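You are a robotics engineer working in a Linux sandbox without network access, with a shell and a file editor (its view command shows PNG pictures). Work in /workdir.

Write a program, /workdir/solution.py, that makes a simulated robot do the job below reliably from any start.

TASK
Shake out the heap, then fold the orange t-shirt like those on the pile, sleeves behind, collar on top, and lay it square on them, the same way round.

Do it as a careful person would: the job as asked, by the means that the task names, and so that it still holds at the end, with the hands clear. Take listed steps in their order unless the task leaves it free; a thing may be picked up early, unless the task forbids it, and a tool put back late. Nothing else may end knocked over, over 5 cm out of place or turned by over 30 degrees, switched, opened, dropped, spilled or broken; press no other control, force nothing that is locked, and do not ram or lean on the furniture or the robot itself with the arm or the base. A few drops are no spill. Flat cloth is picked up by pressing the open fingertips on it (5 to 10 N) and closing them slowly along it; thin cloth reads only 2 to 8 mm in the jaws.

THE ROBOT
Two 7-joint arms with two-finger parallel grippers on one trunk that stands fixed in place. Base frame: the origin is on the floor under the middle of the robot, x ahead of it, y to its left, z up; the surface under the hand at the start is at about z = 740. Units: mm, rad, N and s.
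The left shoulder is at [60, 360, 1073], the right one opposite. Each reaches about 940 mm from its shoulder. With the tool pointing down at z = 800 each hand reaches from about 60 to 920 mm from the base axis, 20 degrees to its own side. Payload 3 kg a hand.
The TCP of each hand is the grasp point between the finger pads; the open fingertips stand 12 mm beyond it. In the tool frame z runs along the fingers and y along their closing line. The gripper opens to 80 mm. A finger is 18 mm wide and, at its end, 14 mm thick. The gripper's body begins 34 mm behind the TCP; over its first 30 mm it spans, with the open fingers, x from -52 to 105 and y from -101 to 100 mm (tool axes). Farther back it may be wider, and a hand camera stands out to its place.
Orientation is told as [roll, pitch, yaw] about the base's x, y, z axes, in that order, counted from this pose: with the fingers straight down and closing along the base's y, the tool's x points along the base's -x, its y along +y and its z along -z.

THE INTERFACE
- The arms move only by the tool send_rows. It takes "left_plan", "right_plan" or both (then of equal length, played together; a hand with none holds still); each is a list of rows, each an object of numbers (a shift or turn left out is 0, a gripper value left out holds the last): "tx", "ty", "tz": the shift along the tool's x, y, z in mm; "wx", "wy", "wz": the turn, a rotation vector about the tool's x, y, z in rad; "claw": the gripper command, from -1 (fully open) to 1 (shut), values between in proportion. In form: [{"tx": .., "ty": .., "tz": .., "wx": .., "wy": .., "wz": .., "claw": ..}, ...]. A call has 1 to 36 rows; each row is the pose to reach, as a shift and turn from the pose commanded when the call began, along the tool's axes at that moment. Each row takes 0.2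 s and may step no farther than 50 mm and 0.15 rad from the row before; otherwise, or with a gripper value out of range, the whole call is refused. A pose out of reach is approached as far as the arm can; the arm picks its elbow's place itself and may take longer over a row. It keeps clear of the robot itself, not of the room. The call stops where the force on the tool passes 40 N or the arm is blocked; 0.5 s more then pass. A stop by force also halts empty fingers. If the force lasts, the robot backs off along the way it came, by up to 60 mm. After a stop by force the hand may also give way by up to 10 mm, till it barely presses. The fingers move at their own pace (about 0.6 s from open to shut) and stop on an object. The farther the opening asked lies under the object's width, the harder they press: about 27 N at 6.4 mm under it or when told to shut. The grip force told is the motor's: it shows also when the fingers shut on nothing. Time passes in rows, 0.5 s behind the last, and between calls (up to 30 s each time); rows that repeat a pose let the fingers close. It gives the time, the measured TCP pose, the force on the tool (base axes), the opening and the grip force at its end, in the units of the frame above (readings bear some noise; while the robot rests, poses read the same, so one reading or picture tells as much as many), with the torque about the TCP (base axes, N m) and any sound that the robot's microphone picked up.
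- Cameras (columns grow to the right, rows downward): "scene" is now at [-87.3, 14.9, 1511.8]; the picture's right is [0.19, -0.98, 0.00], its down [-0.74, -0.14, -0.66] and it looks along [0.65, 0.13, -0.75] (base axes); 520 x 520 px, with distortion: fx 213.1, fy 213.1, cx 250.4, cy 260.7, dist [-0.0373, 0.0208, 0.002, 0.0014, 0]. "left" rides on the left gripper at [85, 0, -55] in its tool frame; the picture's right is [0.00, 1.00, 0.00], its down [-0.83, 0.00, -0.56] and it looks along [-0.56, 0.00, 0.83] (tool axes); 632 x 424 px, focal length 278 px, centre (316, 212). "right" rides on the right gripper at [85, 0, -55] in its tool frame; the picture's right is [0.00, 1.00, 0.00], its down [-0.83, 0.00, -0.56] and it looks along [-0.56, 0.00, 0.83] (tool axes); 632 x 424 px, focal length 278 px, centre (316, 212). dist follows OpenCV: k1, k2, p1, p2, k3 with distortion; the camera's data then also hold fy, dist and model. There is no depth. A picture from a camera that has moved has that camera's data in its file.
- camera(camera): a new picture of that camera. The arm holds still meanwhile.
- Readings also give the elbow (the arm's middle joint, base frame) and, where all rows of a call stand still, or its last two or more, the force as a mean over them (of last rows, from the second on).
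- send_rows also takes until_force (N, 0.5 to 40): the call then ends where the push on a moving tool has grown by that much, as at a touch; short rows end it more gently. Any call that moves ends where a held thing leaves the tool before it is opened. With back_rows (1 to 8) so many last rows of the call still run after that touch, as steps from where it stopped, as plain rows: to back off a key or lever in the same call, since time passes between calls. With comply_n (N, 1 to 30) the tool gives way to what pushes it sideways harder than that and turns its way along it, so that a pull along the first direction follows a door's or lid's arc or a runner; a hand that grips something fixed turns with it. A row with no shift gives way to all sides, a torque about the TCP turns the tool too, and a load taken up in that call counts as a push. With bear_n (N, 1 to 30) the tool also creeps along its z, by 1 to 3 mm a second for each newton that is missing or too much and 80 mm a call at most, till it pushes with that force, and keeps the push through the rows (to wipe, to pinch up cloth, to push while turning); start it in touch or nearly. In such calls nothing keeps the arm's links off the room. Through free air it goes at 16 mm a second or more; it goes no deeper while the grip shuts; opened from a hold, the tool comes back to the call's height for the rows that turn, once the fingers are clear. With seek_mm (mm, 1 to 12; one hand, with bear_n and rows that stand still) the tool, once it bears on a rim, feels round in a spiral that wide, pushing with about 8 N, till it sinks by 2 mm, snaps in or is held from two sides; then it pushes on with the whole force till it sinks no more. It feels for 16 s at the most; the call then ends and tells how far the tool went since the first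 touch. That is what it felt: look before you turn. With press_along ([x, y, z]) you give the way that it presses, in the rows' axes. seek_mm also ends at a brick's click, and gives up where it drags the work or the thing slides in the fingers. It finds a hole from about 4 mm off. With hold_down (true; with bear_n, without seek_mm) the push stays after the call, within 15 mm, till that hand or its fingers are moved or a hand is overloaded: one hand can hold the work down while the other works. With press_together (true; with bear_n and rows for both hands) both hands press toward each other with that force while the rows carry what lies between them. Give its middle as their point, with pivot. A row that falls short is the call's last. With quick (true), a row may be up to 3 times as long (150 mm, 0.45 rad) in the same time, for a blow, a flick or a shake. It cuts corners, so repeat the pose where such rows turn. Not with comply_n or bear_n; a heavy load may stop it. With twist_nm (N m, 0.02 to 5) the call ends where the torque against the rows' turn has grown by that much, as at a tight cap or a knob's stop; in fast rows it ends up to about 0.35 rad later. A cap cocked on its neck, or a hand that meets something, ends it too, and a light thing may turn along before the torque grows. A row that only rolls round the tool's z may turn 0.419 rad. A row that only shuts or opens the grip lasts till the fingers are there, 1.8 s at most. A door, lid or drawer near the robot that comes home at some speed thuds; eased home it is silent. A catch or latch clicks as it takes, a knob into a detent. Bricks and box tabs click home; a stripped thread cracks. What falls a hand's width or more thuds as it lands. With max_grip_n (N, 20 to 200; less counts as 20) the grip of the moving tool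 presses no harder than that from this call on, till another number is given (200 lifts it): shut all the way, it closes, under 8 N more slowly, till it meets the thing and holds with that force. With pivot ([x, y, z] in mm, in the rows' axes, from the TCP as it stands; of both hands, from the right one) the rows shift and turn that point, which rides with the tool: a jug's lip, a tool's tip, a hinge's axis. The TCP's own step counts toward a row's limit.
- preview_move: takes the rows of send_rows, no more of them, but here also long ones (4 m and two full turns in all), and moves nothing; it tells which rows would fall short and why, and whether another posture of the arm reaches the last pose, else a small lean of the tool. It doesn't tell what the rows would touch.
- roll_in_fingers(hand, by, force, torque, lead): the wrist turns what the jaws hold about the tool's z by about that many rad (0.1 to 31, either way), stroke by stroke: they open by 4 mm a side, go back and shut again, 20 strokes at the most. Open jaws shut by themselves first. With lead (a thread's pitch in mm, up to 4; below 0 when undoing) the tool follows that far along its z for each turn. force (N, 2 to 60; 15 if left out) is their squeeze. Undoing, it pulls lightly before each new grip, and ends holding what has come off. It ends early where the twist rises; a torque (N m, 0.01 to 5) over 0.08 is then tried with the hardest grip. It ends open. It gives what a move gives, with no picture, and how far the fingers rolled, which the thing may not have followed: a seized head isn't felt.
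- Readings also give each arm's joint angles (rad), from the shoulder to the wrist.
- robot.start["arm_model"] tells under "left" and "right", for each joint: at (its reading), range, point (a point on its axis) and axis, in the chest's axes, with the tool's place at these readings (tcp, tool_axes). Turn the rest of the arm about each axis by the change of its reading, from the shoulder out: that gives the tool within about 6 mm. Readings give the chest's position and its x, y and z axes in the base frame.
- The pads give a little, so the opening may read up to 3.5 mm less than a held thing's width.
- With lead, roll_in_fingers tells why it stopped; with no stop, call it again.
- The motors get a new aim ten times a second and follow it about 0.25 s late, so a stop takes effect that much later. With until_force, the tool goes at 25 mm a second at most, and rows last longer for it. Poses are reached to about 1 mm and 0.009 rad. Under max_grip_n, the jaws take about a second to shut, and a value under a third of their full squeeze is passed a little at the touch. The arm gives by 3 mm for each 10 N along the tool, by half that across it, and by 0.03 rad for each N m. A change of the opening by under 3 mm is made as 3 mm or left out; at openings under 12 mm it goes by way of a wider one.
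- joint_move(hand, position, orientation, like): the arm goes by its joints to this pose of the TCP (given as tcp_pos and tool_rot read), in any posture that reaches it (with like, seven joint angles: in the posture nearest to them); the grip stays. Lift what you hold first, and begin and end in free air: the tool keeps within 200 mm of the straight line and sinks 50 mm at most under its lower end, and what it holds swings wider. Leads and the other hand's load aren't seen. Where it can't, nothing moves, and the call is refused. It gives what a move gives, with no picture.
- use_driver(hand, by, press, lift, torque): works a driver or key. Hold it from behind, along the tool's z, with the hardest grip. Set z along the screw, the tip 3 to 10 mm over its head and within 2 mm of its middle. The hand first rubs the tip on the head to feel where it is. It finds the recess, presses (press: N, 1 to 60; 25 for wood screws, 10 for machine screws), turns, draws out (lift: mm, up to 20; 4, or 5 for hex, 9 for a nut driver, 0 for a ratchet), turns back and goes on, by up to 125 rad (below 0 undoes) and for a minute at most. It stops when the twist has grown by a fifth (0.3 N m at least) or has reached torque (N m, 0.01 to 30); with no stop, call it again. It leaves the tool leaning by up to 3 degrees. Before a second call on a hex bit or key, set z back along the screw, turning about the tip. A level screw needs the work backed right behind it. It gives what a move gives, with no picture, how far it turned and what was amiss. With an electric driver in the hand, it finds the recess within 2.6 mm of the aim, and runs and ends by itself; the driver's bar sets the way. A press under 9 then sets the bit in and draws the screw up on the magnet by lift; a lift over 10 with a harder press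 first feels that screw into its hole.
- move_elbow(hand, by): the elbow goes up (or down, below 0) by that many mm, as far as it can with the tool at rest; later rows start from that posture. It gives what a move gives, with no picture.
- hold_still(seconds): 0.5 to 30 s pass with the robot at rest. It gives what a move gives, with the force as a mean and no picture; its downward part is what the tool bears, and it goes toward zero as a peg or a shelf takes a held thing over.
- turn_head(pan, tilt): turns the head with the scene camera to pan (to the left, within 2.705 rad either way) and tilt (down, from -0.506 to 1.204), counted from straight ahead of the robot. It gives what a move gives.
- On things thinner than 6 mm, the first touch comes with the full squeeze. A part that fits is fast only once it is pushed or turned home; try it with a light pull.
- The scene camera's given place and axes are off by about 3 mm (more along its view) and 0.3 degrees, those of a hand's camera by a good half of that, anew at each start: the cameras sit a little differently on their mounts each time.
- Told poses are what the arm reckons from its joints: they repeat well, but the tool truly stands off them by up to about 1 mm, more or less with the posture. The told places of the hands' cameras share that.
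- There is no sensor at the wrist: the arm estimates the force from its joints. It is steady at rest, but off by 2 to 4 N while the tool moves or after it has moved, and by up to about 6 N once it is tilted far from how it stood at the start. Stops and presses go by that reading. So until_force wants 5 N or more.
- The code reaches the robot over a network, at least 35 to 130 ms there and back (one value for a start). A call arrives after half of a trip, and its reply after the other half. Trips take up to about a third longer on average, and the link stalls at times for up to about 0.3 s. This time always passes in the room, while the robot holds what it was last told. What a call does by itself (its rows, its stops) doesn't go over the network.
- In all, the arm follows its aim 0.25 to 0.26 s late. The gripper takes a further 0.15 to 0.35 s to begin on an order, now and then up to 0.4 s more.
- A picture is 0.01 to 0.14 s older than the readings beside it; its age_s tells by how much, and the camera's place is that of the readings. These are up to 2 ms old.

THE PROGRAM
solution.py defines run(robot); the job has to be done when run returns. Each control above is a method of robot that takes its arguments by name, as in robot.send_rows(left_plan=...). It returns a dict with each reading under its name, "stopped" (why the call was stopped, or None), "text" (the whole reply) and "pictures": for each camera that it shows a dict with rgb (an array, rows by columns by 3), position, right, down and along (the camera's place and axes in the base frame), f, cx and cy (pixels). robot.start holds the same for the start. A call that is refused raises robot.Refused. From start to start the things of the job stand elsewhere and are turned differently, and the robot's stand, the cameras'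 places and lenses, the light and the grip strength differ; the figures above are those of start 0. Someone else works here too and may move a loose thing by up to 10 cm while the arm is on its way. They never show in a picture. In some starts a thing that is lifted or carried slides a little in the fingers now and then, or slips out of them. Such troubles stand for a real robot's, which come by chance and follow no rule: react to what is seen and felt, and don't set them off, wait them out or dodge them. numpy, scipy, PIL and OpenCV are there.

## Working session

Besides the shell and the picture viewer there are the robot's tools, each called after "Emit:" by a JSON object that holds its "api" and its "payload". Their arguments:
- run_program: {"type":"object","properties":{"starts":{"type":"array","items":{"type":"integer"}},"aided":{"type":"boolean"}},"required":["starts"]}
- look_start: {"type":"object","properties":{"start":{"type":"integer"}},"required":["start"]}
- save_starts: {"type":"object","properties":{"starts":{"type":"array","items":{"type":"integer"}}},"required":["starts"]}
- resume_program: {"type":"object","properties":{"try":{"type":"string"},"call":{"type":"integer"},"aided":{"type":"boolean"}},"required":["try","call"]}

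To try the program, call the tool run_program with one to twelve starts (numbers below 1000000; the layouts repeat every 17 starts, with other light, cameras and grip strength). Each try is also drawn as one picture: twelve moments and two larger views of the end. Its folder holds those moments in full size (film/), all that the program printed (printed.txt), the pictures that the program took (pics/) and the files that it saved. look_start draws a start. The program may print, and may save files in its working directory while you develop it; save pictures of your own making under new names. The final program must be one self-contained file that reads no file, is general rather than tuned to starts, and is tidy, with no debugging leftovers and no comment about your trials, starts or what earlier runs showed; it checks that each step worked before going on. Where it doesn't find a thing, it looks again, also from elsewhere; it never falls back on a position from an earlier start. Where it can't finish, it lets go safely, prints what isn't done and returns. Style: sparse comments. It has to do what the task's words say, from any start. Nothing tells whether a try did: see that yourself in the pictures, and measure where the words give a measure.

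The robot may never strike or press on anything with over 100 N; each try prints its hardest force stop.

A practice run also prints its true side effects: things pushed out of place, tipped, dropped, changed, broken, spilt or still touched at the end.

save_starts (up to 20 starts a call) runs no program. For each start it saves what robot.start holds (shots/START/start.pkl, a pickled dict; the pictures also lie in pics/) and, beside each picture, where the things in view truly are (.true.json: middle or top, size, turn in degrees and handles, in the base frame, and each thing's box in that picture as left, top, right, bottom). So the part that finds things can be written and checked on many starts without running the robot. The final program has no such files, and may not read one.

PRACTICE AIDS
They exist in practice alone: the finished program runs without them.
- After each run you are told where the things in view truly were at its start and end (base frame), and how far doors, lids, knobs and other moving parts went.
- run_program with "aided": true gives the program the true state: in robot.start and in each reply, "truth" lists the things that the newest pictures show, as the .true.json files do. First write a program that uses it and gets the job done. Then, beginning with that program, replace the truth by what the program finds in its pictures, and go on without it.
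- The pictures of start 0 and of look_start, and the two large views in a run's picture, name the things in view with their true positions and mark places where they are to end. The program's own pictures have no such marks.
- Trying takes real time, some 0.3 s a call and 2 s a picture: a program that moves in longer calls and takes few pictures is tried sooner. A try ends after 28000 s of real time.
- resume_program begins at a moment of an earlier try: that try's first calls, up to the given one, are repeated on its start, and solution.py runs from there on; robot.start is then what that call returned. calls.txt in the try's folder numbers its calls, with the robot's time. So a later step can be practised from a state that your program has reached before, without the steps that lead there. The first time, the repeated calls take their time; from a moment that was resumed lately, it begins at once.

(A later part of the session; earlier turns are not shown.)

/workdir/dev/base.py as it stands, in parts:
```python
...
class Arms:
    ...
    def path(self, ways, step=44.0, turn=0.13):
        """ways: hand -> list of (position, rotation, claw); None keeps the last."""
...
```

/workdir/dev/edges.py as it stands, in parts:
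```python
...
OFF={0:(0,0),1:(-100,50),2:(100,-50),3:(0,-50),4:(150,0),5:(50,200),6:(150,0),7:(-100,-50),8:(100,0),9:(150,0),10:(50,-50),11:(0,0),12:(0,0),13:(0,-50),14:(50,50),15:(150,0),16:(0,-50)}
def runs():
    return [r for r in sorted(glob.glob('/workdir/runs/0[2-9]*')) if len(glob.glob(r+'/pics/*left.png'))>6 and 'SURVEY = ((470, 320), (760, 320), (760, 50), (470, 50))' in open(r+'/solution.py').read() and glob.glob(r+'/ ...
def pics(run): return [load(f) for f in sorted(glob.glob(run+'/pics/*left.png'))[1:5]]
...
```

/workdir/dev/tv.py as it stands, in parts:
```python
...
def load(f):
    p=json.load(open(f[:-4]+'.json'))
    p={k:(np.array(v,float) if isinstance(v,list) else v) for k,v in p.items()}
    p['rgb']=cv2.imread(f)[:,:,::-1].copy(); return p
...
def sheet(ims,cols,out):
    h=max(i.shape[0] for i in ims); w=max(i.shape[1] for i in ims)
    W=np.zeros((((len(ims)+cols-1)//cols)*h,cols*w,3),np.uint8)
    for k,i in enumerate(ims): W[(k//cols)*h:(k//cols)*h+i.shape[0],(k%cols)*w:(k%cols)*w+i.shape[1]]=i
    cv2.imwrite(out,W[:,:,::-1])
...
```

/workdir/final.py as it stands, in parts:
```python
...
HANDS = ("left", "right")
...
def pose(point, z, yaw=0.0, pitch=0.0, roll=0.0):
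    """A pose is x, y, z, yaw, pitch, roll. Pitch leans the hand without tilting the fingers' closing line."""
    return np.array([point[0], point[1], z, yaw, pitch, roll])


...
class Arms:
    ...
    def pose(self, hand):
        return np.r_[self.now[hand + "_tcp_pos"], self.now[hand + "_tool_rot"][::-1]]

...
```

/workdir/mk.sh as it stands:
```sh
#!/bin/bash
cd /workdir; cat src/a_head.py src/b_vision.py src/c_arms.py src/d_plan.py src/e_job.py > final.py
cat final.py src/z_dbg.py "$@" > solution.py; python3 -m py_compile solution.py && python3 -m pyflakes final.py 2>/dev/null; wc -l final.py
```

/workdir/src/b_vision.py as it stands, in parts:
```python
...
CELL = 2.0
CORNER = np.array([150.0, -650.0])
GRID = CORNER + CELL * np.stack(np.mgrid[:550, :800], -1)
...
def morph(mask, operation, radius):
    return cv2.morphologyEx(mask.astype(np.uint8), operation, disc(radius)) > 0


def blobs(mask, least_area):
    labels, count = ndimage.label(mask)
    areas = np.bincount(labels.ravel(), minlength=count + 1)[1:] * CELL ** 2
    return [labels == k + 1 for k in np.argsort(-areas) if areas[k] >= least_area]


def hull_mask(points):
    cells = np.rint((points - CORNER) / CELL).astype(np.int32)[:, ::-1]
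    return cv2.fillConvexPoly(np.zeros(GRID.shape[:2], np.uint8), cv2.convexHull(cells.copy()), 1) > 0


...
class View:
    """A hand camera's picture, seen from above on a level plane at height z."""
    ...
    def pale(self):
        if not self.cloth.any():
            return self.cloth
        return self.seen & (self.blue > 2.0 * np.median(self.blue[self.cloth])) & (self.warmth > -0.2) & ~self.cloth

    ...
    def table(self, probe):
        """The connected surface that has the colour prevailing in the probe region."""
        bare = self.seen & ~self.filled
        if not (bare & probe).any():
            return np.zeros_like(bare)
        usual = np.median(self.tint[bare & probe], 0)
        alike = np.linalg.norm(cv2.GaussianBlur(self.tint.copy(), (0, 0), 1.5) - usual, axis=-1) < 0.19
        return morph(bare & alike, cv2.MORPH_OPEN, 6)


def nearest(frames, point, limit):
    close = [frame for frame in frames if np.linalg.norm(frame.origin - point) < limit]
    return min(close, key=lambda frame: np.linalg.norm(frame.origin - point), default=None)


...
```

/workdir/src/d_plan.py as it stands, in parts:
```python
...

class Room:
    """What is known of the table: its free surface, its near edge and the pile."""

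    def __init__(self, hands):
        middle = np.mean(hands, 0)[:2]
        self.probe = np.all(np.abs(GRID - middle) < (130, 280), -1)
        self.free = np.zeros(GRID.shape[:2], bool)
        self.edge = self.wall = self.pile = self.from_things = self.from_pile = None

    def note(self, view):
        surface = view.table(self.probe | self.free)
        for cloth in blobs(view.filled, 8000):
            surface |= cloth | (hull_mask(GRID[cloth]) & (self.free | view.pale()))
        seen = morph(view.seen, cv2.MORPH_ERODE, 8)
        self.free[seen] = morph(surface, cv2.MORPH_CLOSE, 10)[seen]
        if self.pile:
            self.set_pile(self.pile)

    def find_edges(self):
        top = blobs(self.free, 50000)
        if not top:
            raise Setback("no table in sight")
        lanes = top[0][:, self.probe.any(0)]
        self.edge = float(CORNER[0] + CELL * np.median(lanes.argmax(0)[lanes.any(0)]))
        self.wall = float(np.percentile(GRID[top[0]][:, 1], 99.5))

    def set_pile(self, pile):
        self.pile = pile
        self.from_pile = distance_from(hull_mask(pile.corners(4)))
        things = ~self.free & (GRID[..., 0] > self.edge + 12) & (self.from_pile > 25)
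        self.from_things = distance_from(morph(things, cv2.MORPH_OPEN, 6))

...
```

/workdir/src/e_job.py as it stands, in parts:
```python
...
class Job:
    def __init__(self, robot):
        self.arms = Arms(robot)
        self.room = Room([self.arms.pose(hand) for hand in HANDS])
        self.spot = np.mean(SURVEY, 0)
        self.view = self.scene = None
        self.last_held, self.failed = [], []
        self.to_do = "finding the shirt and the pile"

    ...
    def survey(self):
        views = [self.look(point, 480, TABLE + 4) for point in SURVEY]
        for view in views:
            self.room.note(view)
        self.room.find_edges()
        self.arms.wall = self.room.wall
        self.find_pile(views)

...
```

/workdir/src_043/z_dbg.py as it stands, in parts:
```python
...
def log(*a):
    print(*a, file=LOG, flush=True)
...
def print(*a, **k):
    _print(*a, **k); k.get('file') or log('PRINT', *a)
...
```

```bash
cd /workdir; ls runs | tail -15; ls runs/044_start225 | head; head -30 runs/044_start225/log.txt | cut -c1-260; cat dev/edges.py; cat dev/room.py
```

```text
043_start217
043_start218
043_start220
044_start221
044_start222
044_start223
044_start225
044_start226
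044_start227
044_start229
044_start230
044_start232
044_start233
044_start235
044_start236
calls.txt
film
film.png
log.txt
pics
printed.txt
solution.py
>> survey
1 send_rows  t=1.8 real=1 l:[510, 320, 1139] y-0.01 p0.35 w80.0 g0 Fz-1 Ey355 q0.0 r:[440, -340, 1080] y0.00 p0.00 w80.0 g0 Fz-2 Ey-391 q-0.2 
2 camera left own [[624, 138, 741], [695, 155, 741], [764, 61, 741], [637, 222, 741]] neck [788, 141, 745] open 0.21 top 851.0
3 send_rows  t=3.9 real=4 l:[738, 321, 1149] y0.01 p0.21 w80.0 g0 Fz0 Ey348 q0.0 r:[440, -340, 1080] y-0.00 p0.00 w80.0 g0 Fz-1 Ey-391 q-0.1 
4 camera left own [[624, 138, 741], [695, 155, 741], [764, 61, 741], [637, 222, 741]] neck [788, 141, 745] open 0.21 top 851.0
5 send_rows  t=6.2 real=6 l:[693, 49, 1156] y0.00 p0.10 w80.0 g0 Fz-0 Ey257 q0.1 r:[440, -340, 1080] y-0.00 p0.00 w80.0 g0 Fz-1 Ey-391 q-0.1 
6 camera left own [[624, 138, 741], [695, 155, 741], [764, 61, 741], [637, 222, 741]] neck [788, 141, 745] open 0.21 top 851.0
7 send_rows  t=8.0 real=9 l:[509, 51, 1139] y-0.01 p0.34 w80.0 g0 Fz-0 Ey301 q0.2 r:[440, -340, 1080] y-0.00 p0.00 w80.0 g0 Fz-2 Ey-391 q-0.1 
8 camera left own [[624, 138, 741], [695, 155, 741], [764, 61, 741], [637, 222, 741]] neck [788, 141, 745] open 0.21 top 851.0
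9 send_rows  t=11.1 real=12 l:[755, 351, 1064] y-0.00 p0.26 w80.0 g0 Fz-1 Ey355 q-0.0 r:[440, -340, 1080] y0.01 p0.00 w80.0 g0 Fz-1 Ey-391 q-0.1 
10 camera left own [[624, 138, 741], [695, 155, 741], [764, 61, 741], [637, 222, 741]] neck [788, 141, 745] open 0.21 top 851.0
== motif ([-1, 1], -2.91) 1
== motif ([0, 0], -2.91) 1
== measure_pile (([778, 360], 0.232), [188, 229, 782, -36])
>> shake_out
11 send_rows  t=13.2 real=15 l:[652, 184, 1179] y0.01 p0.34 w80.0 g0 Fz-1 Ey308 q0.1 r:[440, -340, 1080] y-0.00 p0.00 w80.0 g0 Fz-1 Ey-391 q-0.1 
12 camera left own [[624, 138, 741], [695, 155, 741], [764, 61, 741], [637, 222, 741]] neck [788, 141, 745] open 0.21 top 851.0
13 send_rows  t=14.5 real=17 l:[669, 138, 1209] y-0.00 p0.21 w80.0 g0 Fz-1 Ey291 q0.1 r:[440, -340, 1080] y-0.00 p0.00 w80.0 g0 Fz-1 Ey-391 q-0.1 
14 camera left own [[624, 138, 741], [695, 155, 741], [764, 61, 741], [637, 222, 741]] neck [788, 141, 745] open 0.21 top 851.0
15 camera scene own [[624, 138, 741], [695, 155, 741], [764, 61, 741], [637, 222, 741]] neck [788, 141, 745] open 0.21 top 851.0
== hems (0, [])
>> spread_by_tips
== layout (([867, 0], 0.0), 'edge', 254.0, 'wall', 934.0)
   preview {'l': [-0.86, 0.0], 'r': [2.81, 0.3]} every row is in reach
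== choose {'left': ([631, 216], [-0.86, 0.0], 22), 'right': ([761, 65], [2.81, 0.3], 87)}
16 send_rows  t=21.9 real=27 l:[631, 216, 889] y-0.86 p0.01 w45.0 g0 Fz-1 Ey349 q0.3 r:[761, 66, 889] y2.82 p0.30 w45.0 g0 Fz-2 Ey-194 q0.1 
17 camera scene own [[624, 138, 741], [695, 155, 741], [764, 61, 741], [637, 222, 741]] neck [788, 141, 745] open 0.21 top 851.0
== newly_covered 0
18 send_rows  t=23.4 real=32 l:[632, 216, 791] y-0.86 p-0.01 w45.0 g0 Fz1 Ey346 q0.3 r:[760, 65, 791] y2.82 p0.30 w45.0 g0 Fz-1 Ey-188 q0.1 
19 send_rows {'until_force': 9.0} t=25.3 real=52 l:[631, 217, 760] y-0.86 p-0.01 w45.0 g0 Fz1 Ey343 q0.2 r:[761, 65, 760] y2.81 p0.30 w45.0 g0 Fz-1 Ey-186 q0.1 
import sys,glob,re,numpy as np,cv2
sys.path.insert(0,'/workdir/dev'); sys.path.insert(0,'/workdir')
from tv import load,sheet
import final as F
OFF={0:(0,0),1:(-100,50),2:(100,-50),3:(0,-50),4:(150,0),5:(50,200),6:(150,0),7:(-100,-50),8:(100,0),9:(150,0),10:(50,-50),11:(0,0),12:(0,0),13:(0,-50),14:(50,50),15:(150,0),16:(0,-50)}
def runs():
    return [r for r in sorted(glob.glob('/workdir/runs/0[2-9]*')) if len(glob.glob(r+'/pics/*left.png'))>6 and 'SURVEY = ((470, 320), (760, 320), (760, 50), (470, 50))' in open(r+'/solution.py').read() and glob.glob(r+'/pics/002_left.png')]
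def pics(run): return [load(f) for f in sorted(glob.glob(run+'/pics/*left.png'))[1:5]]
if __name__=='__main__':
    for run in runs():
        l=[l for l in open(run+'/log.txt') if l.startswith('== layout')]
        if not l: continue
        e,w=[float(x) for x in re.findall(r"'(?:edge|wall)', ([\d.]+)",l[0])]; dx,dy=OFF[int(run.split('start')[-1])%17]
        print(run.split('/')[-1],round(e-344-dx),round(w-610-dy),'BAD' if abs(e-344-dx)>8 or not -35<w-610-dy<0 else '')
import sys,glob,re,numpy as np,cv2
sys.path.insert(0,'/workdir/dev'); sys.path.insert(0,'/workdir')
from tv import load,sheet
import final as F
def replay(run):
    fs=sorted(glob.glob(run+'/pics/*left.png'))[1:]; n=0; room=F.Room([np.array([618,311.]),np.array([611,-130.])]); lines=open(run+'/log.txt').read().replace('np.float64','').split('\n')
    for k,l in enumerate(lines):
        if ' camera left' in l[:20]:
            n+=1
            if n<=4:
                room.note(F.View(load(fs[n-1]),744))
                if n==4: room.find_edges()
            elif room.pile and ' camera scene' in lines[k+1][:20]:
                room.note(F.View(load(fs[n-1]),744)); yield fs[n-1],room
        if l.startswith('== measure_pile'):
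            v=[float(x) for x in re.findall(r'-?\d+\.?\d*',l)]
            if v: room.set_pile(F.Pile(F.Frame(np.array(v[:2]),v[2]),*v[3:7]))
if __name__=='__main__':
    ims=[]
    for f,room in replay(sys.argv[1]):
        L=room.layout(); im=np.dstack([np.clip(room.from_things*3+60,0,255),room.free*120,np.clip(room.from_pile*3+60,0,255)]).astype(np.uint8)
        im=np.ascontiguousarray(im[::-1,::-1]); q=lambda p:(int(800-(p[1]+650)/2),int(550-(p[0]-150)/2))
        cv2.polylines(im,[np.array([q(L.at(u,v)) for u,v in ((0,160),(0,-160),(-270,-160),(-330,-230),(-422,0),(-330,230),(-270,160))])],True,(0,0,0))
        cv2.putText(im,f[-12:]+str(L.origin),(4,14),0,0.5,(255,255,255)); ims.append(im[:,:700])
        print(f,L)
        if len(ims)>=int(sys.argv[2]): break
    sheet(ims,3,'v/out.png')
```

```bash
cd /workdir; ls runs/044_start225/pics | head -12; for r in runs/044_start*; do python3 - <<E
import json,glob
r='$r'
print(r,[ [round(x) for x in json.load(open(f))['position']] for f in sorted(glob.glob(r+'/pics/000_*t.json'))])
E
done; cat dev/warm.py; cat dev/tv.py
```

```text
000_left.json
000_left.png
000_right.json
000_right.png
000_scene.json
000_scene.png
002_left.json
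002_left.png
004_left.json
004_left.png
007_left.json
007_left.png
runs/044_start221 [[378, 278, 1102], [539, -112, 1167]]
runs/044_start222 [[355, 331, 1112], [324, -40, 1107]]
runs/044_start223 [[533, 250, 1155], [476, -162, 1156]]
runs/044_start225 [[366, 249, 1159], [418, -105, 1162]]
runs/044_start226 [[357, 528, 1079], [544, 14, 1155]]
runs/044_start227 [[424, 286, 1140], [422, -143, 1134]]
runs/044_start229 [[359, 321, 1161], [575, -210, 1088]]
runs/044_start230 [[465, 332, 1073], [510, -181, 1159]]
runs/044_start232 [[416, 340, 1153], [450, -156, 1166]]
runs/044_start233 [[403, 314, 1162], [556, -205, 1119]]
runs/044_start235 [[463, 388, 1064], [396, -64, 1065]]
runs/044_start236 [[385, 264, 1161], [524, -170, 1070]]
import sys,glob,re,numpy as np,cv2
sys.path.insert(0,'/workdir/dev'); sys.path.insert(0,'/workdir')
import edges as E
F=E.F; ims=[]
for r in sys.argv[1:]:
    room=F.Room([np.array([618,311.]),np.array([611,-130.])])
    for k,p in enumerate(E.pics('/workdir/runs/'+r)):
        v=F.View(p,744); room.note(v)
        im=cv2.applyColorMap(np.clip((v.warmth+0.7)*255,0,255).astype(np.uint8),cv2.COLORMAP_TURBO)[...,::-1].copy(); im[~v.seen]=0
        b=room.free&~F.morph(room.free,cv2.MORPH_ERODE,4); im[b]=255
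        im=np.ascontiguousarray(im[::-1,::-1][::2,::2]); cv2.putText(im,r[4:]+' %.2f'%np.median(v.warmth[v.seen&room.probe&~v.filled]),(3,12),0,0.45,(255,255,255)); ims.append(im)
E.sheet(ims,4,'/workdir/v/out.png')
import sys, json, numpy as np, cv2
sys.path.insert(0,'/workdir/dev')
from base import project
def load(f):
    p=json.load(open(f[:-4]+'.json'))
    p={k:(np.array(v,float) if isinstance(v,list) else v) for k,v in p.items()}
    p['rgb']=cv2.imread(f)[:,:,::-1].copy(); return p
def top(f,z=743,x0=300,x1=1000,y0=-300,y1=500,s=1.0,grid=True):
    p=load(f)
    X,Y=np.meshgrid(np.arange(x1,x0,-1/s),np.arange(y1,y0,-1/s),indexing='ij')
    uv=project(p,np.stack([X,Y,np.full_like(X,z)],-1)).astype(np.float32)
    im=cv2.remap(p['rgb'],uv[...,0],uv[...,1],cv2.INTER_CUBIC)
    im=np.ascontiguousarray(np.clip(im*(140/np.percentile(p['rgb'],75)),0,255).astype(np.uint8))
    if grid:
        for x in range(int(np.ceil(x0/100))*100,int(x1),100):
            for y in range(int(np.ceil(y0/100))*100,int(y1),100):
                cv2.drawMarker(im,(int((y1-y)*s),int((x1-x)*s)),(255,255,0),cv2.MARKER_CROSS,5)
            cv2.putText(im,str(x),(2,int((x1-x)*s)),0,0.35,(255,255,0))
        for y in range(int(np.ceil(y0/100))*100,int(y1),100): cv2.putText(im,str(y),(int((y1-y)*s),im.shape[0]-3),0,0.35,(255,255,0))
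    cv2.putText(im,'/'.join(f.split('/')[-3:]).replace('pics/',''),(30,12),0,0.4,(255,255,255))
    return im
def sheet(ims,cols,out):
    h=max(i.shape[0] for i in ims); w=max(i.shape[1] for i in ims)
    W=np.zeros((((len(ims)+cols-1)//cols)*h,cols*w,3),np.uint8)
    for k,i in enumerate(ims): W[(k//cols)*h:(k//cols)*h+i.shape[0],(k%cols)*w:(k%cols)*w+i.shape[1]]=i
    cv2.imwrite(out,W[:,:,::-1])
if __name__=='__main__':
    out,cols,s,box=sys.argv[1],int(sys.argv[2]),float(sys.argv[3]),[float(v) for v in sys.argv[4].split(',')]
    sheet([top(f,box[4] if len(box)>4 else 743,*box[:4],s=s) for f in sys.argv[5:]],cols,out)
```

```bash
cd /workdir; cat > dev/steps.py <<'E'
import sys,glob,re,numpy as np,cv2,warnings,pickle,os
warnings.simplefilter('ignore')
sys.path.insert(0,'/workdir/dev'); sys.path.insert(0,'/workdir')
import edges as E
F=E.F
from multiprocessing import Pool
def prof(run):
    views=[F.View(p,740) for p in E.pics(run)]
    w=np.array([np.where(v.seen&~F.morph(v.filled,cv2.MORPH_DILATE,6),v.warmth,np.nan) for v in views])
    return run,w.astype(np.float16)
if __name__=='__main__':
    with Pool(8) as p: R=dict(p.map(prof,E.runs()))
    pickle.dump(R,open('/tmp/warm.pkl','wb')); print(len(R))
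E
nproc; time python3 dev/steps.py
cat > dev/steps2.py <<'E'
import sys,numpy as np,pickle,warnings
warnings.simplefilter('ignore')
sys.path.insert(0,'/workdir/dev'); sys.path.insert(0,'/workdir')
import edges as E
F=E.F
R=pickle.load(open('/tmp/warm.pkl','rb'))
def rise(w,k=4):
    d=w[:,2*k:]-w[:,:-2*k]; d=np.moveaxis(d,1,0).reshape(d.shape[1],-1)
    n=np.isfinite(d).sum(1); m=np.where(n>60,np.nanmedian(d,1),0)
    return np.pad(m,k)
for run,w in R.items():
    w=w.astype(np.float32); dx,dy=E.OFF[int(run.split('start')[-1])%17]
    xs=F.GRID[:,0,0]; ys=F.GRID[0,:,1]
    a=-rise(w[:,:,(ys>-250)&(ys<500)]); a[xs>700]=0; i=a.argmax(); e=xs[i]; a2=np.where(abs(xs-e)>24,a,0)
    b=rise(w[:,(xs>e+20)&(xs<e+600)].transpose(0,2,1)); b[ys<300]=0; j=b.argmax(); b2=np.where(abs(ys-ys[j])>24,b,0)
    print(run[14:],dx,dy,'edge',round(e-344-dx),'%.2f'%a[i],'2nd',round(xs[a2.argmax()]-344-dx),'%.2f'%a2.max(),'| wall',round(ys[j]-610-dy),'%.2f'%b[j],'2nd',round(ys[b2.argmax()]-610-dy),'%.2f'%b2.max())
E
python3 dev/steps2.py
```

```text
2
76
027_start34 0 0 edge 0 0.47 2nd 140 0.01 | wall -16 0.33 2nd 104 0.01
027_start35 -100 50 edge 8 0.30 2nd 440 0.00 | wall -18 0.35 2nd -44 0.01
027_start37 0 -50 edge 4 0.40 2nd 176 0.00 | wall -20 0.34 2nd -46 0.01
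027_start40 150 0 edge 6 0.45 2nd 178 0.00 | wall -16 0.34 2nd -42 0.01
032_start51 0 0 edge 2 0.40 2nd 152 0.00 | wall -14 0.34 2nd -40 0.01
032_start52 -100 50 edge 312 0.01 2nd 170 0.00 | wall -14 0.33 2nd -254 0.02
032_start53 100 -50 edge -2 0.42 2nd 174 0.00 | wall -20 0.34 2nd -46 0.01
032_start54 0 -50 edge -2 0.40 2nd 284 0.00 | wall -18 0.35 2nd -44 0.01
032_start55 150 0 edge 8 0.47 2nd -206 0.01 | wall -18 0.34 2nd -44 0.01
032_start56 50 200 edge 0 0.37 2nd -70 0.01 | wall -18 0.34 2nd -44 0.01
032_start57 150 0 edge 8 0.50 2nd -40 0.01 | wall -20 0.35 2nd -292 0.01
032_start58 -100 -50 edge 6 0.34 2nd 316 0.01 | wall -16 0.34 2nd -42 0.01
032_start59 100 0 edge 0 0.41 2nd -26 0.00 | wall -20 0.34 2nd -46 0.01
032_start60 150 0 edge 4 0.55 2nd -128 0.01 | wall -22 0.33 2nd -48 0.01
032_start61 50 -50 edge -2 0.41 2nd 24 0.01 | wall -20 0.35 2nd -136 0.01
032_start62 0 0 edge 2 0.40 2nd 340 0.00 | wall -24 0.33 2nd -50 0.01
033_start63 0 0 edge -4 0.50 2nd -92 0.01 | wall -10 0.33 2nd -36 0.01
033_start64 0 -50 edge 0 0.43 2nd 314 0.01 | wall -20 0.34 2nd -46 0.01
033_start65 50 50 edge -2 0.44 2nd -144 0.01 | wall -14 0.34 2nd -44 0.01
033_start66 150 0 edge 4 0.49 2nd -126 0.00 | wall -14 0.33 2nd -296 0.01
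033_start67 0 -50 edge 2 0.40 2nd 178 0.00 | wall -18 0.34 2nd -44 0.01
033_start70 100 -50 edge 2 0.42 2nd -132 0.01 | wall -20 0.34 2nd -46 0.01
033_start71 0 -50 edge 2 0.39 2nd 314 0.00 | wall -16 0.33 2nd -42 0.01
033_start72 150 0 edge 6 0.49 2nd 176 0.00 | wall -14 0.35 2nd -40 0.01
033_start74 150 0 edge 6 0.46 2nd -42 0.00 | wall -16 0.34 2nd -294 0.01
033_start76 100 0 edge -2 0.44 2nd -138 0.01 | wall -22 0.34 2nd -298 0.01
033_start78 50 -50 edge -2 0.44 2nd 290 0.01 | wall -16 0.34 2nd -42 0.01
033_start79 0 0 edge -2 0.41 2nd 348 0.00 | wall -16 0.33 2nd -42 0.01
041_start170 0 0 edge 2 0.40 2nd 316 0.00 | wall -16 0.34 2nd -42 0.01
041_start172 100 -50 edge 0 0.41 2nd 186 0.01 | wall -14 0.34 2nd -40 0.01
041_start173 0 -50 edge 2 0.42 2nd 178 0.00 | wall -16 0.33 2nd -42 0.01
041_start174 150 0 edge 8 0.44 2nd -18 0.01 | wall -12 0.34 2nd -296 0.01
041_start175 50 200 edge 0 0.43 2nd 244 0.00 | wall -16 0.35 2nd -42 0.01
041_start176 150 0 edge 4 0.47 2nd 62 0.01 | wall -18 0.34 2nd -44 0.01
041_start178 100 0 edge 0 0.41 2nd 188 0.00 | wall -16 0.34 2nd -296 0.01
041_start179 150 0 edge 6 0.49 2nd -40 0.00 | wall -18 0.35 2nd -44 0.01
041_start181 0 0 edge 4 0.40 2nd 318 0.00 | wall -20 0.35 2nd -46 0.01
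041_start183 0 -50 edge 2 0.39 2nd 318 0.01 | wall -18 0.33 2nd -44 0.01
041_start185 150 0 edge 6 0.50 2nd -78 0.01 | wall -22 0.33 2nd -300 0.01
041_start186 0 -50 edge 2 0.41 2nd 318 0.00 | wall -18 0.34 2nd -44 0.01
042_start171 -100 50 edge 10 0.34 2nd 430 0.01 | wall -16 0.35 2nd -42 0.01
042_start172 100 -50 edge 0 0.41 2nd 180 0.00 | wall -16 0.34 2nd -42 0.01
042_start174 150 0 edge 8 0.43 2nd -18 0.01 | wall -12 0.34 2nd -294 0.01
042_start176 150 0 edge 4 0.49 2nd -98 0.01 | wall -18 0.33 2nd -44 0.01
042_start177 -100 -50 edge 176 0.01 2nd 10 0.01 | wall -18 0.33 2nd -260 0.01
042_start178 100 0 edge 0 0.41 2nd 244 0.00 | wall -16 0.34 2nd -296 0.01
042_start180 50 -50 edge -4 0.45 2nd -100 0.00 | wall -22 0.34 2nd -48 0.01
042_start182 0 0 edge 2 0.38 2nd 42 0.00 | wall -20 0.34 2nd -292 0.01
042_start183 0 -50 edge 2 0.39 2nd 318 0.01 | wall -18 0.34 2nd -44 0.01
042_start184 50 50 edge 0 0.41 2nd 178 0.00 | wall -22 0.33 2nd -50 0.01
042_start185 150 0 edge 6 0.51 2nd -66 0.01 | wall -22 0.33 2nd -300 0.01
042_start186 0 -50 edge 2 0.41 2nd -92 0.00 | wall -18 0.34 2nd -44 0.01
043_start204 0 0 edge 2 0.42 2nd 198 0.01 | wall -16 0.34 2nd -290 0.01
043_start205 -100 50 edge 6 0.28 2nd 170 0.01 | wall -20 0.35 2nd 118 0.01
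043_start206 100 -50 edge 0 0.40 2nd 184 0.01 | wall -14 0.34 2nd -40 0.01
043_start207 0 -50 edge 0 0.40 2nd 308 0.01 | wall -22 0.33 2nd -48 0.01
043_start208 150 0 edge 6 0.53 2nd -146 0.00 | wall -20 0.34 2nd -300 0.01
043_start209 50 200 edge 0 0.41 2nd 292 0.01 | wall -22 0.35 2nd -48 0.01
043_start211 -100 -50 edge 8 0.03 2nd 184 0.01 | wall -16 0.33 2nd -42 0.01
043_start213 150 0 edge 6 0.53 2nd -124 0.01 | wall -18 0.33 2nd -48 0.01
043_start214 50 -50 edge 4 0.42 2nd 140 0.01 | wall -16 0.34 2nd -42 0.01
043_start217 0 -50 edge 0 0.41 2nd 312 0.01 | wall -18 0.34 2nd -44 0.01
043_start218 50 50 edge -2 0.41 2nd 172 0.00 | wall -18 0.34 2nd -48 0.01
043_start220 0 -50 edge 0 0.40 2nd 284 0.01 | wall -16 0.34 2nd -42 0.01
044_start221 0 0 edge 2 0.40 2nd 320 0.00 | wall -14 0.35 2nd -40 0.01
044_start222 -100 50 edge 310 0.02 2nd 284 0.01 | wall -20 0.34 2nd -258 0.02
044_start223 100 -50 edge -2 0.44 2nd -72 0.01 | wall -18 0.35 2nd -44 0.01
044_start225 150 0 edge 2 0.47 2nd 188 0.00 | wall -20 0.34 2nd -298 0.01
044_start226 50 200 edge 4 0.31 2nd 172 0.01 | wall -14 0.35 2nd -106 0.01
044_start227 150 0 edge 6 0.59 2nd 138 0.01 | wall -16 0.37 2nd 84 0.01
044_start229 100 0 edge 2 0.42 2nd -24 0.00 | wall -18 0.35 2nd -298 0.01
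044_start230 150 0 edge 2 0.51 2nd -124 0.01 | wall -26 0.34 2nd -52 0.01
044_start232 0 0 edge -2 0.39 2nd 192 0.00 | wall -14 0.34 2nd -40 0.01
044_start233 0 0 edge 0 0.41 2nd 306 0.00 | wall -18 0.34 2nd -44 0.01
044_start235 50 50 edge 0 0.44 2nd -92 0.00 | wall -12 0.34 2nd -40 0.01
044_start236 150 0 edge 2 0.44 2nd -48 0.00 | wall -16 0.34 2nd -42 0.01
real	0m7.244s
user	0m12.283s
sys	0m1.540s
```

```bash
cd /workdir; cp -r src src_044; python3 - <<'E'
import re
p='src/b_vision.py'; s=open(p).read()
s=s.replace('''def nearest(frames, point, limit):''','''def table_border(views, axis, sign):
    """Where the table top ends that way along a base axis: at a straight step to a warmer colour, or out of sight."""
    warmth = np.ma.array([view.warmth for view in views], mask=[~view.seen | view.filled for view in views])
    lines = np.moveaxis(warmth, axis + 1, 0).reshape(warmth.shape[axis + 1], -1)
    places = CORNER[axis] + CELL * np.arange(len(lines))
    steps = sign * (lines[8:] - lines[:-8])
    rise = np.ma.median(steps, 1).filled(0) * (steps.count(1) > 100)
    if rise.max() < 0.12:
        return sign * float(np.max(sign * places[lines.count(1) > 100]))
    return float(np.median(places[4:-4][rise > 0.7 * rise.max()]))


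def nearest(frames, point, limit):''')
open(p,'w').write(s)
p='src/d_plan.py'; s=open(p).read()
a=s.index('class Room:'); b=s.index('    def set_pile')
s=s[:a]+'''class Room:
    """What is known of the table: its near edge, its end at the wall on the left, its free surface and the pile."""

    def __init__(self):
        self.free = np.zeros(GRID.shape[:2], bool)
        self.edge = self.wall = self.pile = self.from_things = self.from_pile = None

    def find_edges(self, views):
        self.edge, self.wall = table_border(views, 0, -1), table_border(views, 1, 1) - 3

    def note(self, view):
        within = (GRID[..., 0] > self.edge) & (GRID[..., 1] < self.wall)
        surface = view.table(within & (GRID[..., 0] < self.edge + 550))
        for cloth in blobs(view.filled, 8000):
            surface |= cloth | (hull_mask(GRID[cloth]) & (self.free | view.pale()))
        seen = morph(view.seen, cv2.MORPH_ERODE, 8)
        self.free[seen] = (morph(surface, cv2.MORPH_CLOSE, 10) & within)[seen]
        if self.pile:
            self.set_pile(self.pile)

'''+s[b:]
open(p,'w').write(s)
p='src/e_job.py'; s=open(p).read()
s=s.replace('''        self.room = Room([self.arms.pose(hand) for hand in HANDS])''','''        self.room = Room()''')
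s=s.replace('''        for view in views:
            self.room.note(view)
        self.room.find_edges()
        self.arms.wall''','''        self.room.find_edges(views)
        for view in views:
            self.room.note(view)
        self.arms.wall''')
open(p,'w').write(s)
p='src/b_vision.py'; s=open(p).read()
s=s.replace('"""The connected surface that has the colour prevailing in the probe region."""','"""The surface that has the colour prevailing in the probe region."""')
open(p,'w').write(s)
E
./mk.sh dev/one.py
cat > dev/edges2.py <<'E'
import sys,glob,re,numpy as np,cv2
sys.path.insert(0,'/workdir/dev'); sys.path.insert(0,'/workdir')
import edges as E
F=E.F
from multiprocessing import Pool
def one(run):
    views=[F.View(p,744) for p in E.pics(run)]
    room=F.Room(); room.find_edges(views)
    for v in views: room.note(v)
    dx,dy=E.OFF[int(run.split('start')[-1])%17]
    l=[l for l in open(run+'/log.txt') if l.startswith('== layout')]
    old=[float(x) for x in re.findall(r"'(?:edge|wall)', ([\d.]+)",l[0])] if l else [0,0]
    im=np.ascontiguousarray((room.free*255).astype(np.uint8)[::-1,::-1][::4,::4]); im=np.dstack([im]*3); cv2.putText(im,run[14:],(2,10),0,0.35,(255,255,0))
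    return (run[14:],dx,round(room.edge-344-dx),round(room.wall-610-dy),'old',round(old[0]-344-dx),round(old[1]-610-dy)),im
if __name__=='__main__':
    with Pool(2) as p: R=p.map(one,E.runs())
    for r,_ in R: print(*r)
    E.sheet([i for _,i in R],9,'/workdir/v/out.png')
E
python3 dev/edges2.py | column -c 200
```

```text
1273 final.pybash: column: command not found
Exception ignored on flushing sys.stdout:
BrokenPipeError: [Errno 32] Broken pipe
```

View /workdir/v/out.png

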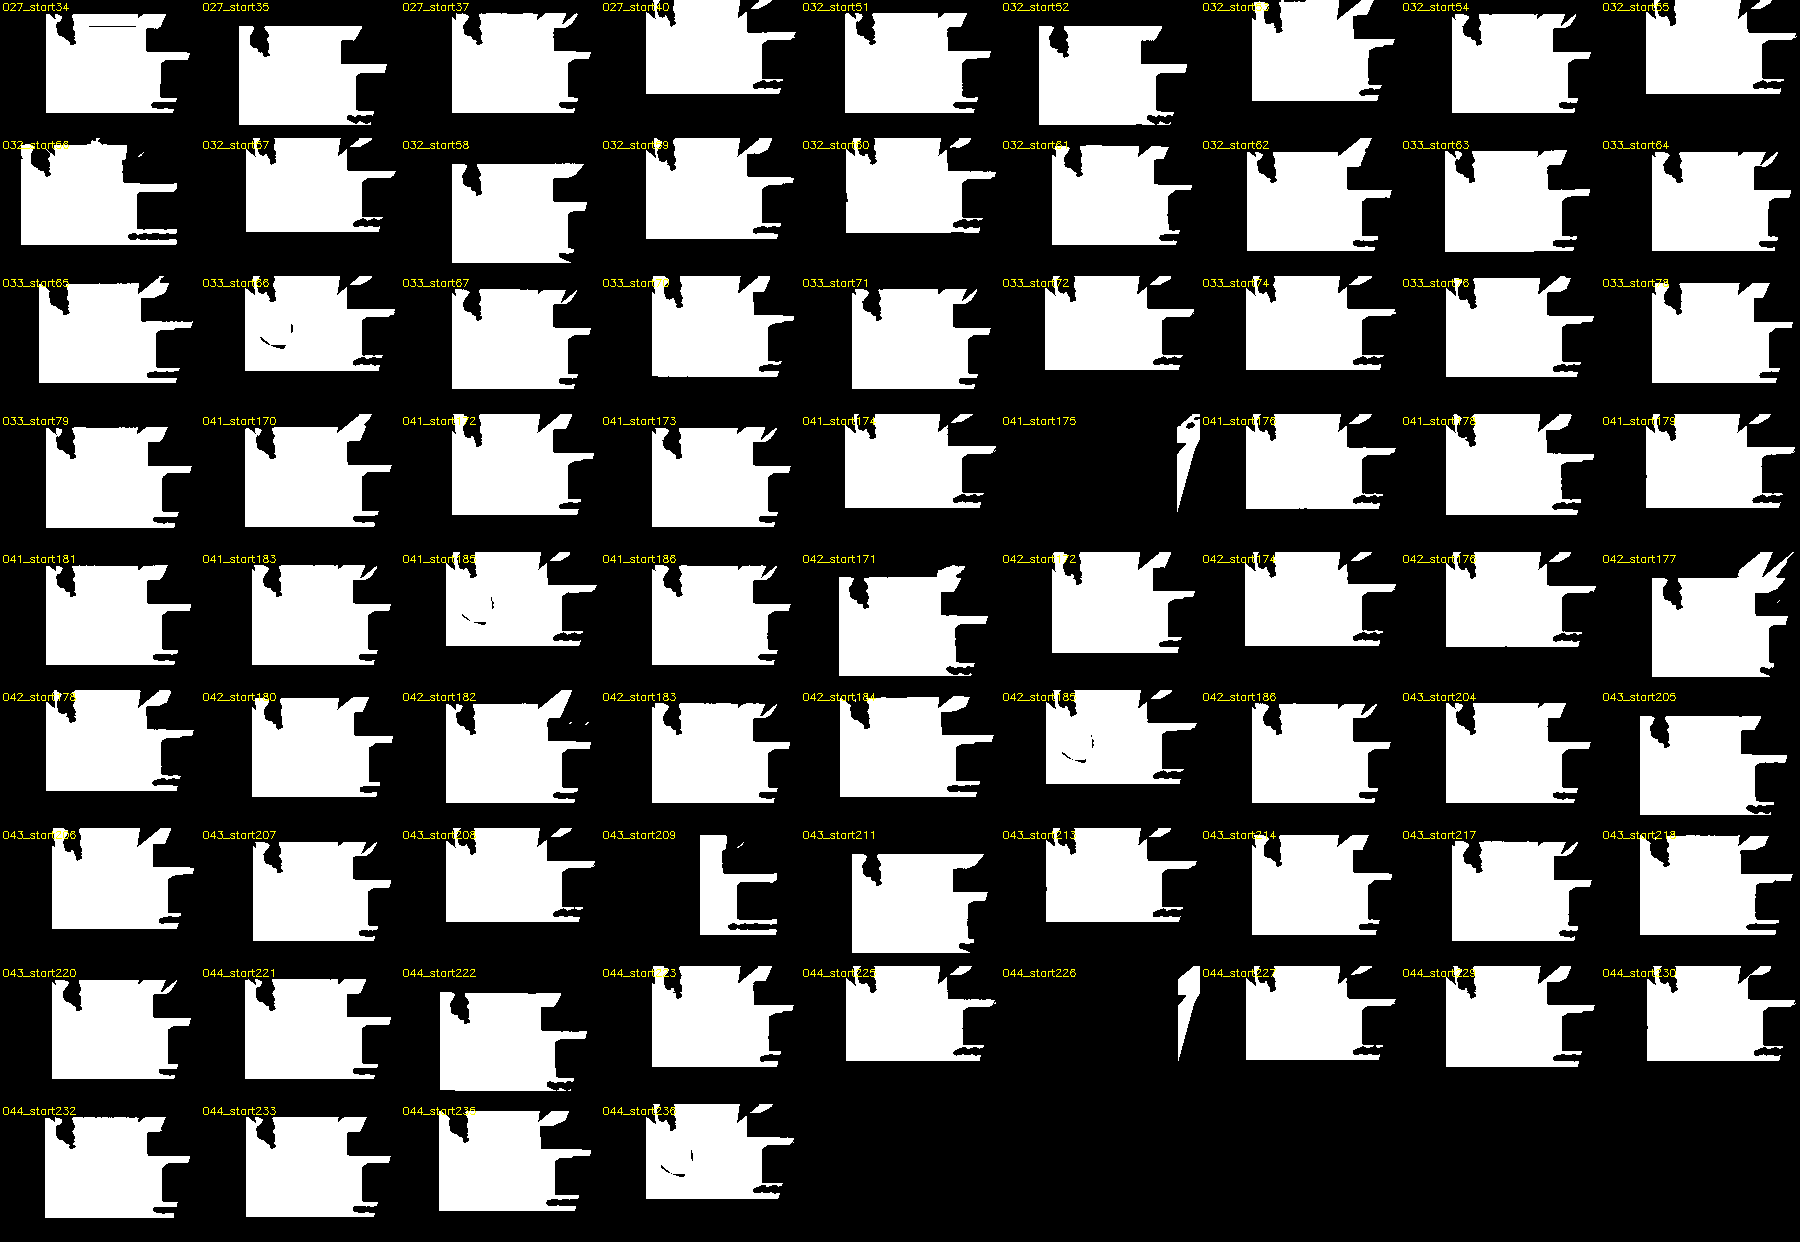

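```bash
cd /workdir; python3 - <<'E'
p='src/b_vision.py'; s=open(p).read()
a=s.index('def table_border'); b=s.index('def nearest(')
s=s[:a]+'''def table_border(views, axis, sign, start):
    """Where the table top ends, going along a base axis: at a straight step to a warmer colour, or out of sight."""
    warmth = np.ma.array([view.warmth for view in views], mask=[~view.seen | view.filled for view in views])
    lines = np.moveaxis(warmth, axis + 1, 0).reshape(warmth.shape[axis + 1], -1)
    places = CORNER[axis] + CELL * np.arange(len(lines))
    steps = sign * (lines[8:] - lines[:-8])
    rise = np.ma.median(steps, 1).filled(0) * (steps.count(1) > 100) * (sign * (places[4:-4] - start) > 0)
    if rise.max() < 0.12:
        return sign * float(np.max(sign * places[lines.count(1) > 100]))
    return float(np.median(places[4:-4][rise > 0.7 * rise.max()]))


'''+s[b:]
open(p,'w').write(s)
p='src/d_plan.py'; s=open(p).read()
s=s.replace("table_border(views, 0, -1), table_border(views, 1, 1) - 3","table_border(views, 0, -1, 700), table_border(views, 1, 1, 250) - 3")
open(p,'w').write(s)
E
./mk.sh dev/one.py; python3 dev/edges2.py | paste - - 
```

```text
1273 final.py
027_start34 0 3 -22 old 2 -22	027_start35 -100 9 -23 old 10 -22
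027_start37 0 3 -26 old 2 -26	027_start40 150 3 -22 old 2 -20
032_start51 0 2 -21 old 0 -20	032_start52 -100 4 -20 old 12 -18
032_start53 100 -2 -25 old -2 -26	032_start54 0 0 -22 old -2 -22
032_start55 150 4 -24 old 4 -22	032_start56 50 3 -24 old 2 106
032_start57 150 4 -25 old 4 -28	032_start58 -100 9 -20 old 8 -20
032_start59 100 1 -27 old 0 -28	032_start60 150 0 -27 old 0 -28
032_start61 50 -2 -26 old 0 -26	032_start62 0 3 -30 old 2 -32
033_start63 0 -2 -17 old -2 -14	033_start64 0 0 -27 old 0 -26
033_start65 50 -1 -21 old -2 -20	033_start66 150 0 -19 old 0 -18
033_start67 0 4 -23 old 4 -22	033_start70 100 3 -26 old 4 -28
033_start71 0 2 -20 old 2 -18	033_start72 150 2 -21 old 2 -20
033_start74 150 3 -22 old 2 -22	033_start76 100 0 -29 old 0 -32
033_start78 50 0 -22 old 0 -22	033_start79 0 -1 -22 old -2 -20
041_start170 0 3 -21 old 2 -22	041_start172 100 0 -20 old 0 -20
041_start173 0 3 -22 old 2 -22	041_start174 150 5 -17 old 4 -16
041_start175 50 0 -22 old -2 -22	041_start176 150 -1 -24 old 0 -24
041_start178 100 1 -22 old 0 -22	041_start179 150 2 -25 old 2 -26
041_start181 0 4 -24 old 2 10	041_start183 0 4 -23 old 2 -22
041_start185 150 3 -27 old 2 -28	041_start186 0 4 -24 old 4 -24
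042_start171 -100 13 -22 old 12 -22	042_start172 100 1 -20 old 0 -20
042_start174 150 5 -18 old 4 -16	042_start176 150 0 -24 old 0 -22
042_start177 -100 2 -23 old 12 -24	042_start178 100 0 -22 old 0 -22
042_start180 50 -2 -27 old -2 -30	042_start182 0 2 -24 old -86 -26
042_start183 0 3 -23 old 2 -22	042_start184 50 2 -27 old 2 -28
042_start185 150 3 -27 old 2 -28	042_start186 0 4 -24 old 4 -24
043_start204 0 2 -22 old 2 -20	043_start205 -100 8 -25 old 8 -24
043_start206 100 0 -20 old 0 -20	043_start207 0 2 -29 old 2 -28
043_start208 150 3 -25 old 4 -24	043_start209 50 2 -28 old 2 -26
043_start211 -100 2 -20 old 12 -18	043_start213 150 3 -24 old 4 -26
043_start214 50 2 -22 old 2 -22	043_start217 0 0 -24 old 0 -24
043_start218 50 0 -24 old 0 -24	043_start220 0 0 -21 old 0 -22
044_start221 0 2 -20 old 2 -20	044_start222 -100 2 -24 old 10 -20
044_start223 100 -1 -23 old 0 -22	044_start225 150 -1 -25 old -240 324
044_start226 50 1 -21 old -2 108	044_start227 150 3 -22 old 2 306
044_start229 100 2 -24 old 2 -24	044_start230 150 -1 -31 old 0 -34
044_start232 0 -2 -19 old -2 -18	044_start233 0 2 -23 old 2 -22
044_start235 50 2 -19 old 2 -16	044_start236 150 -1 -22 old -2 -22
```

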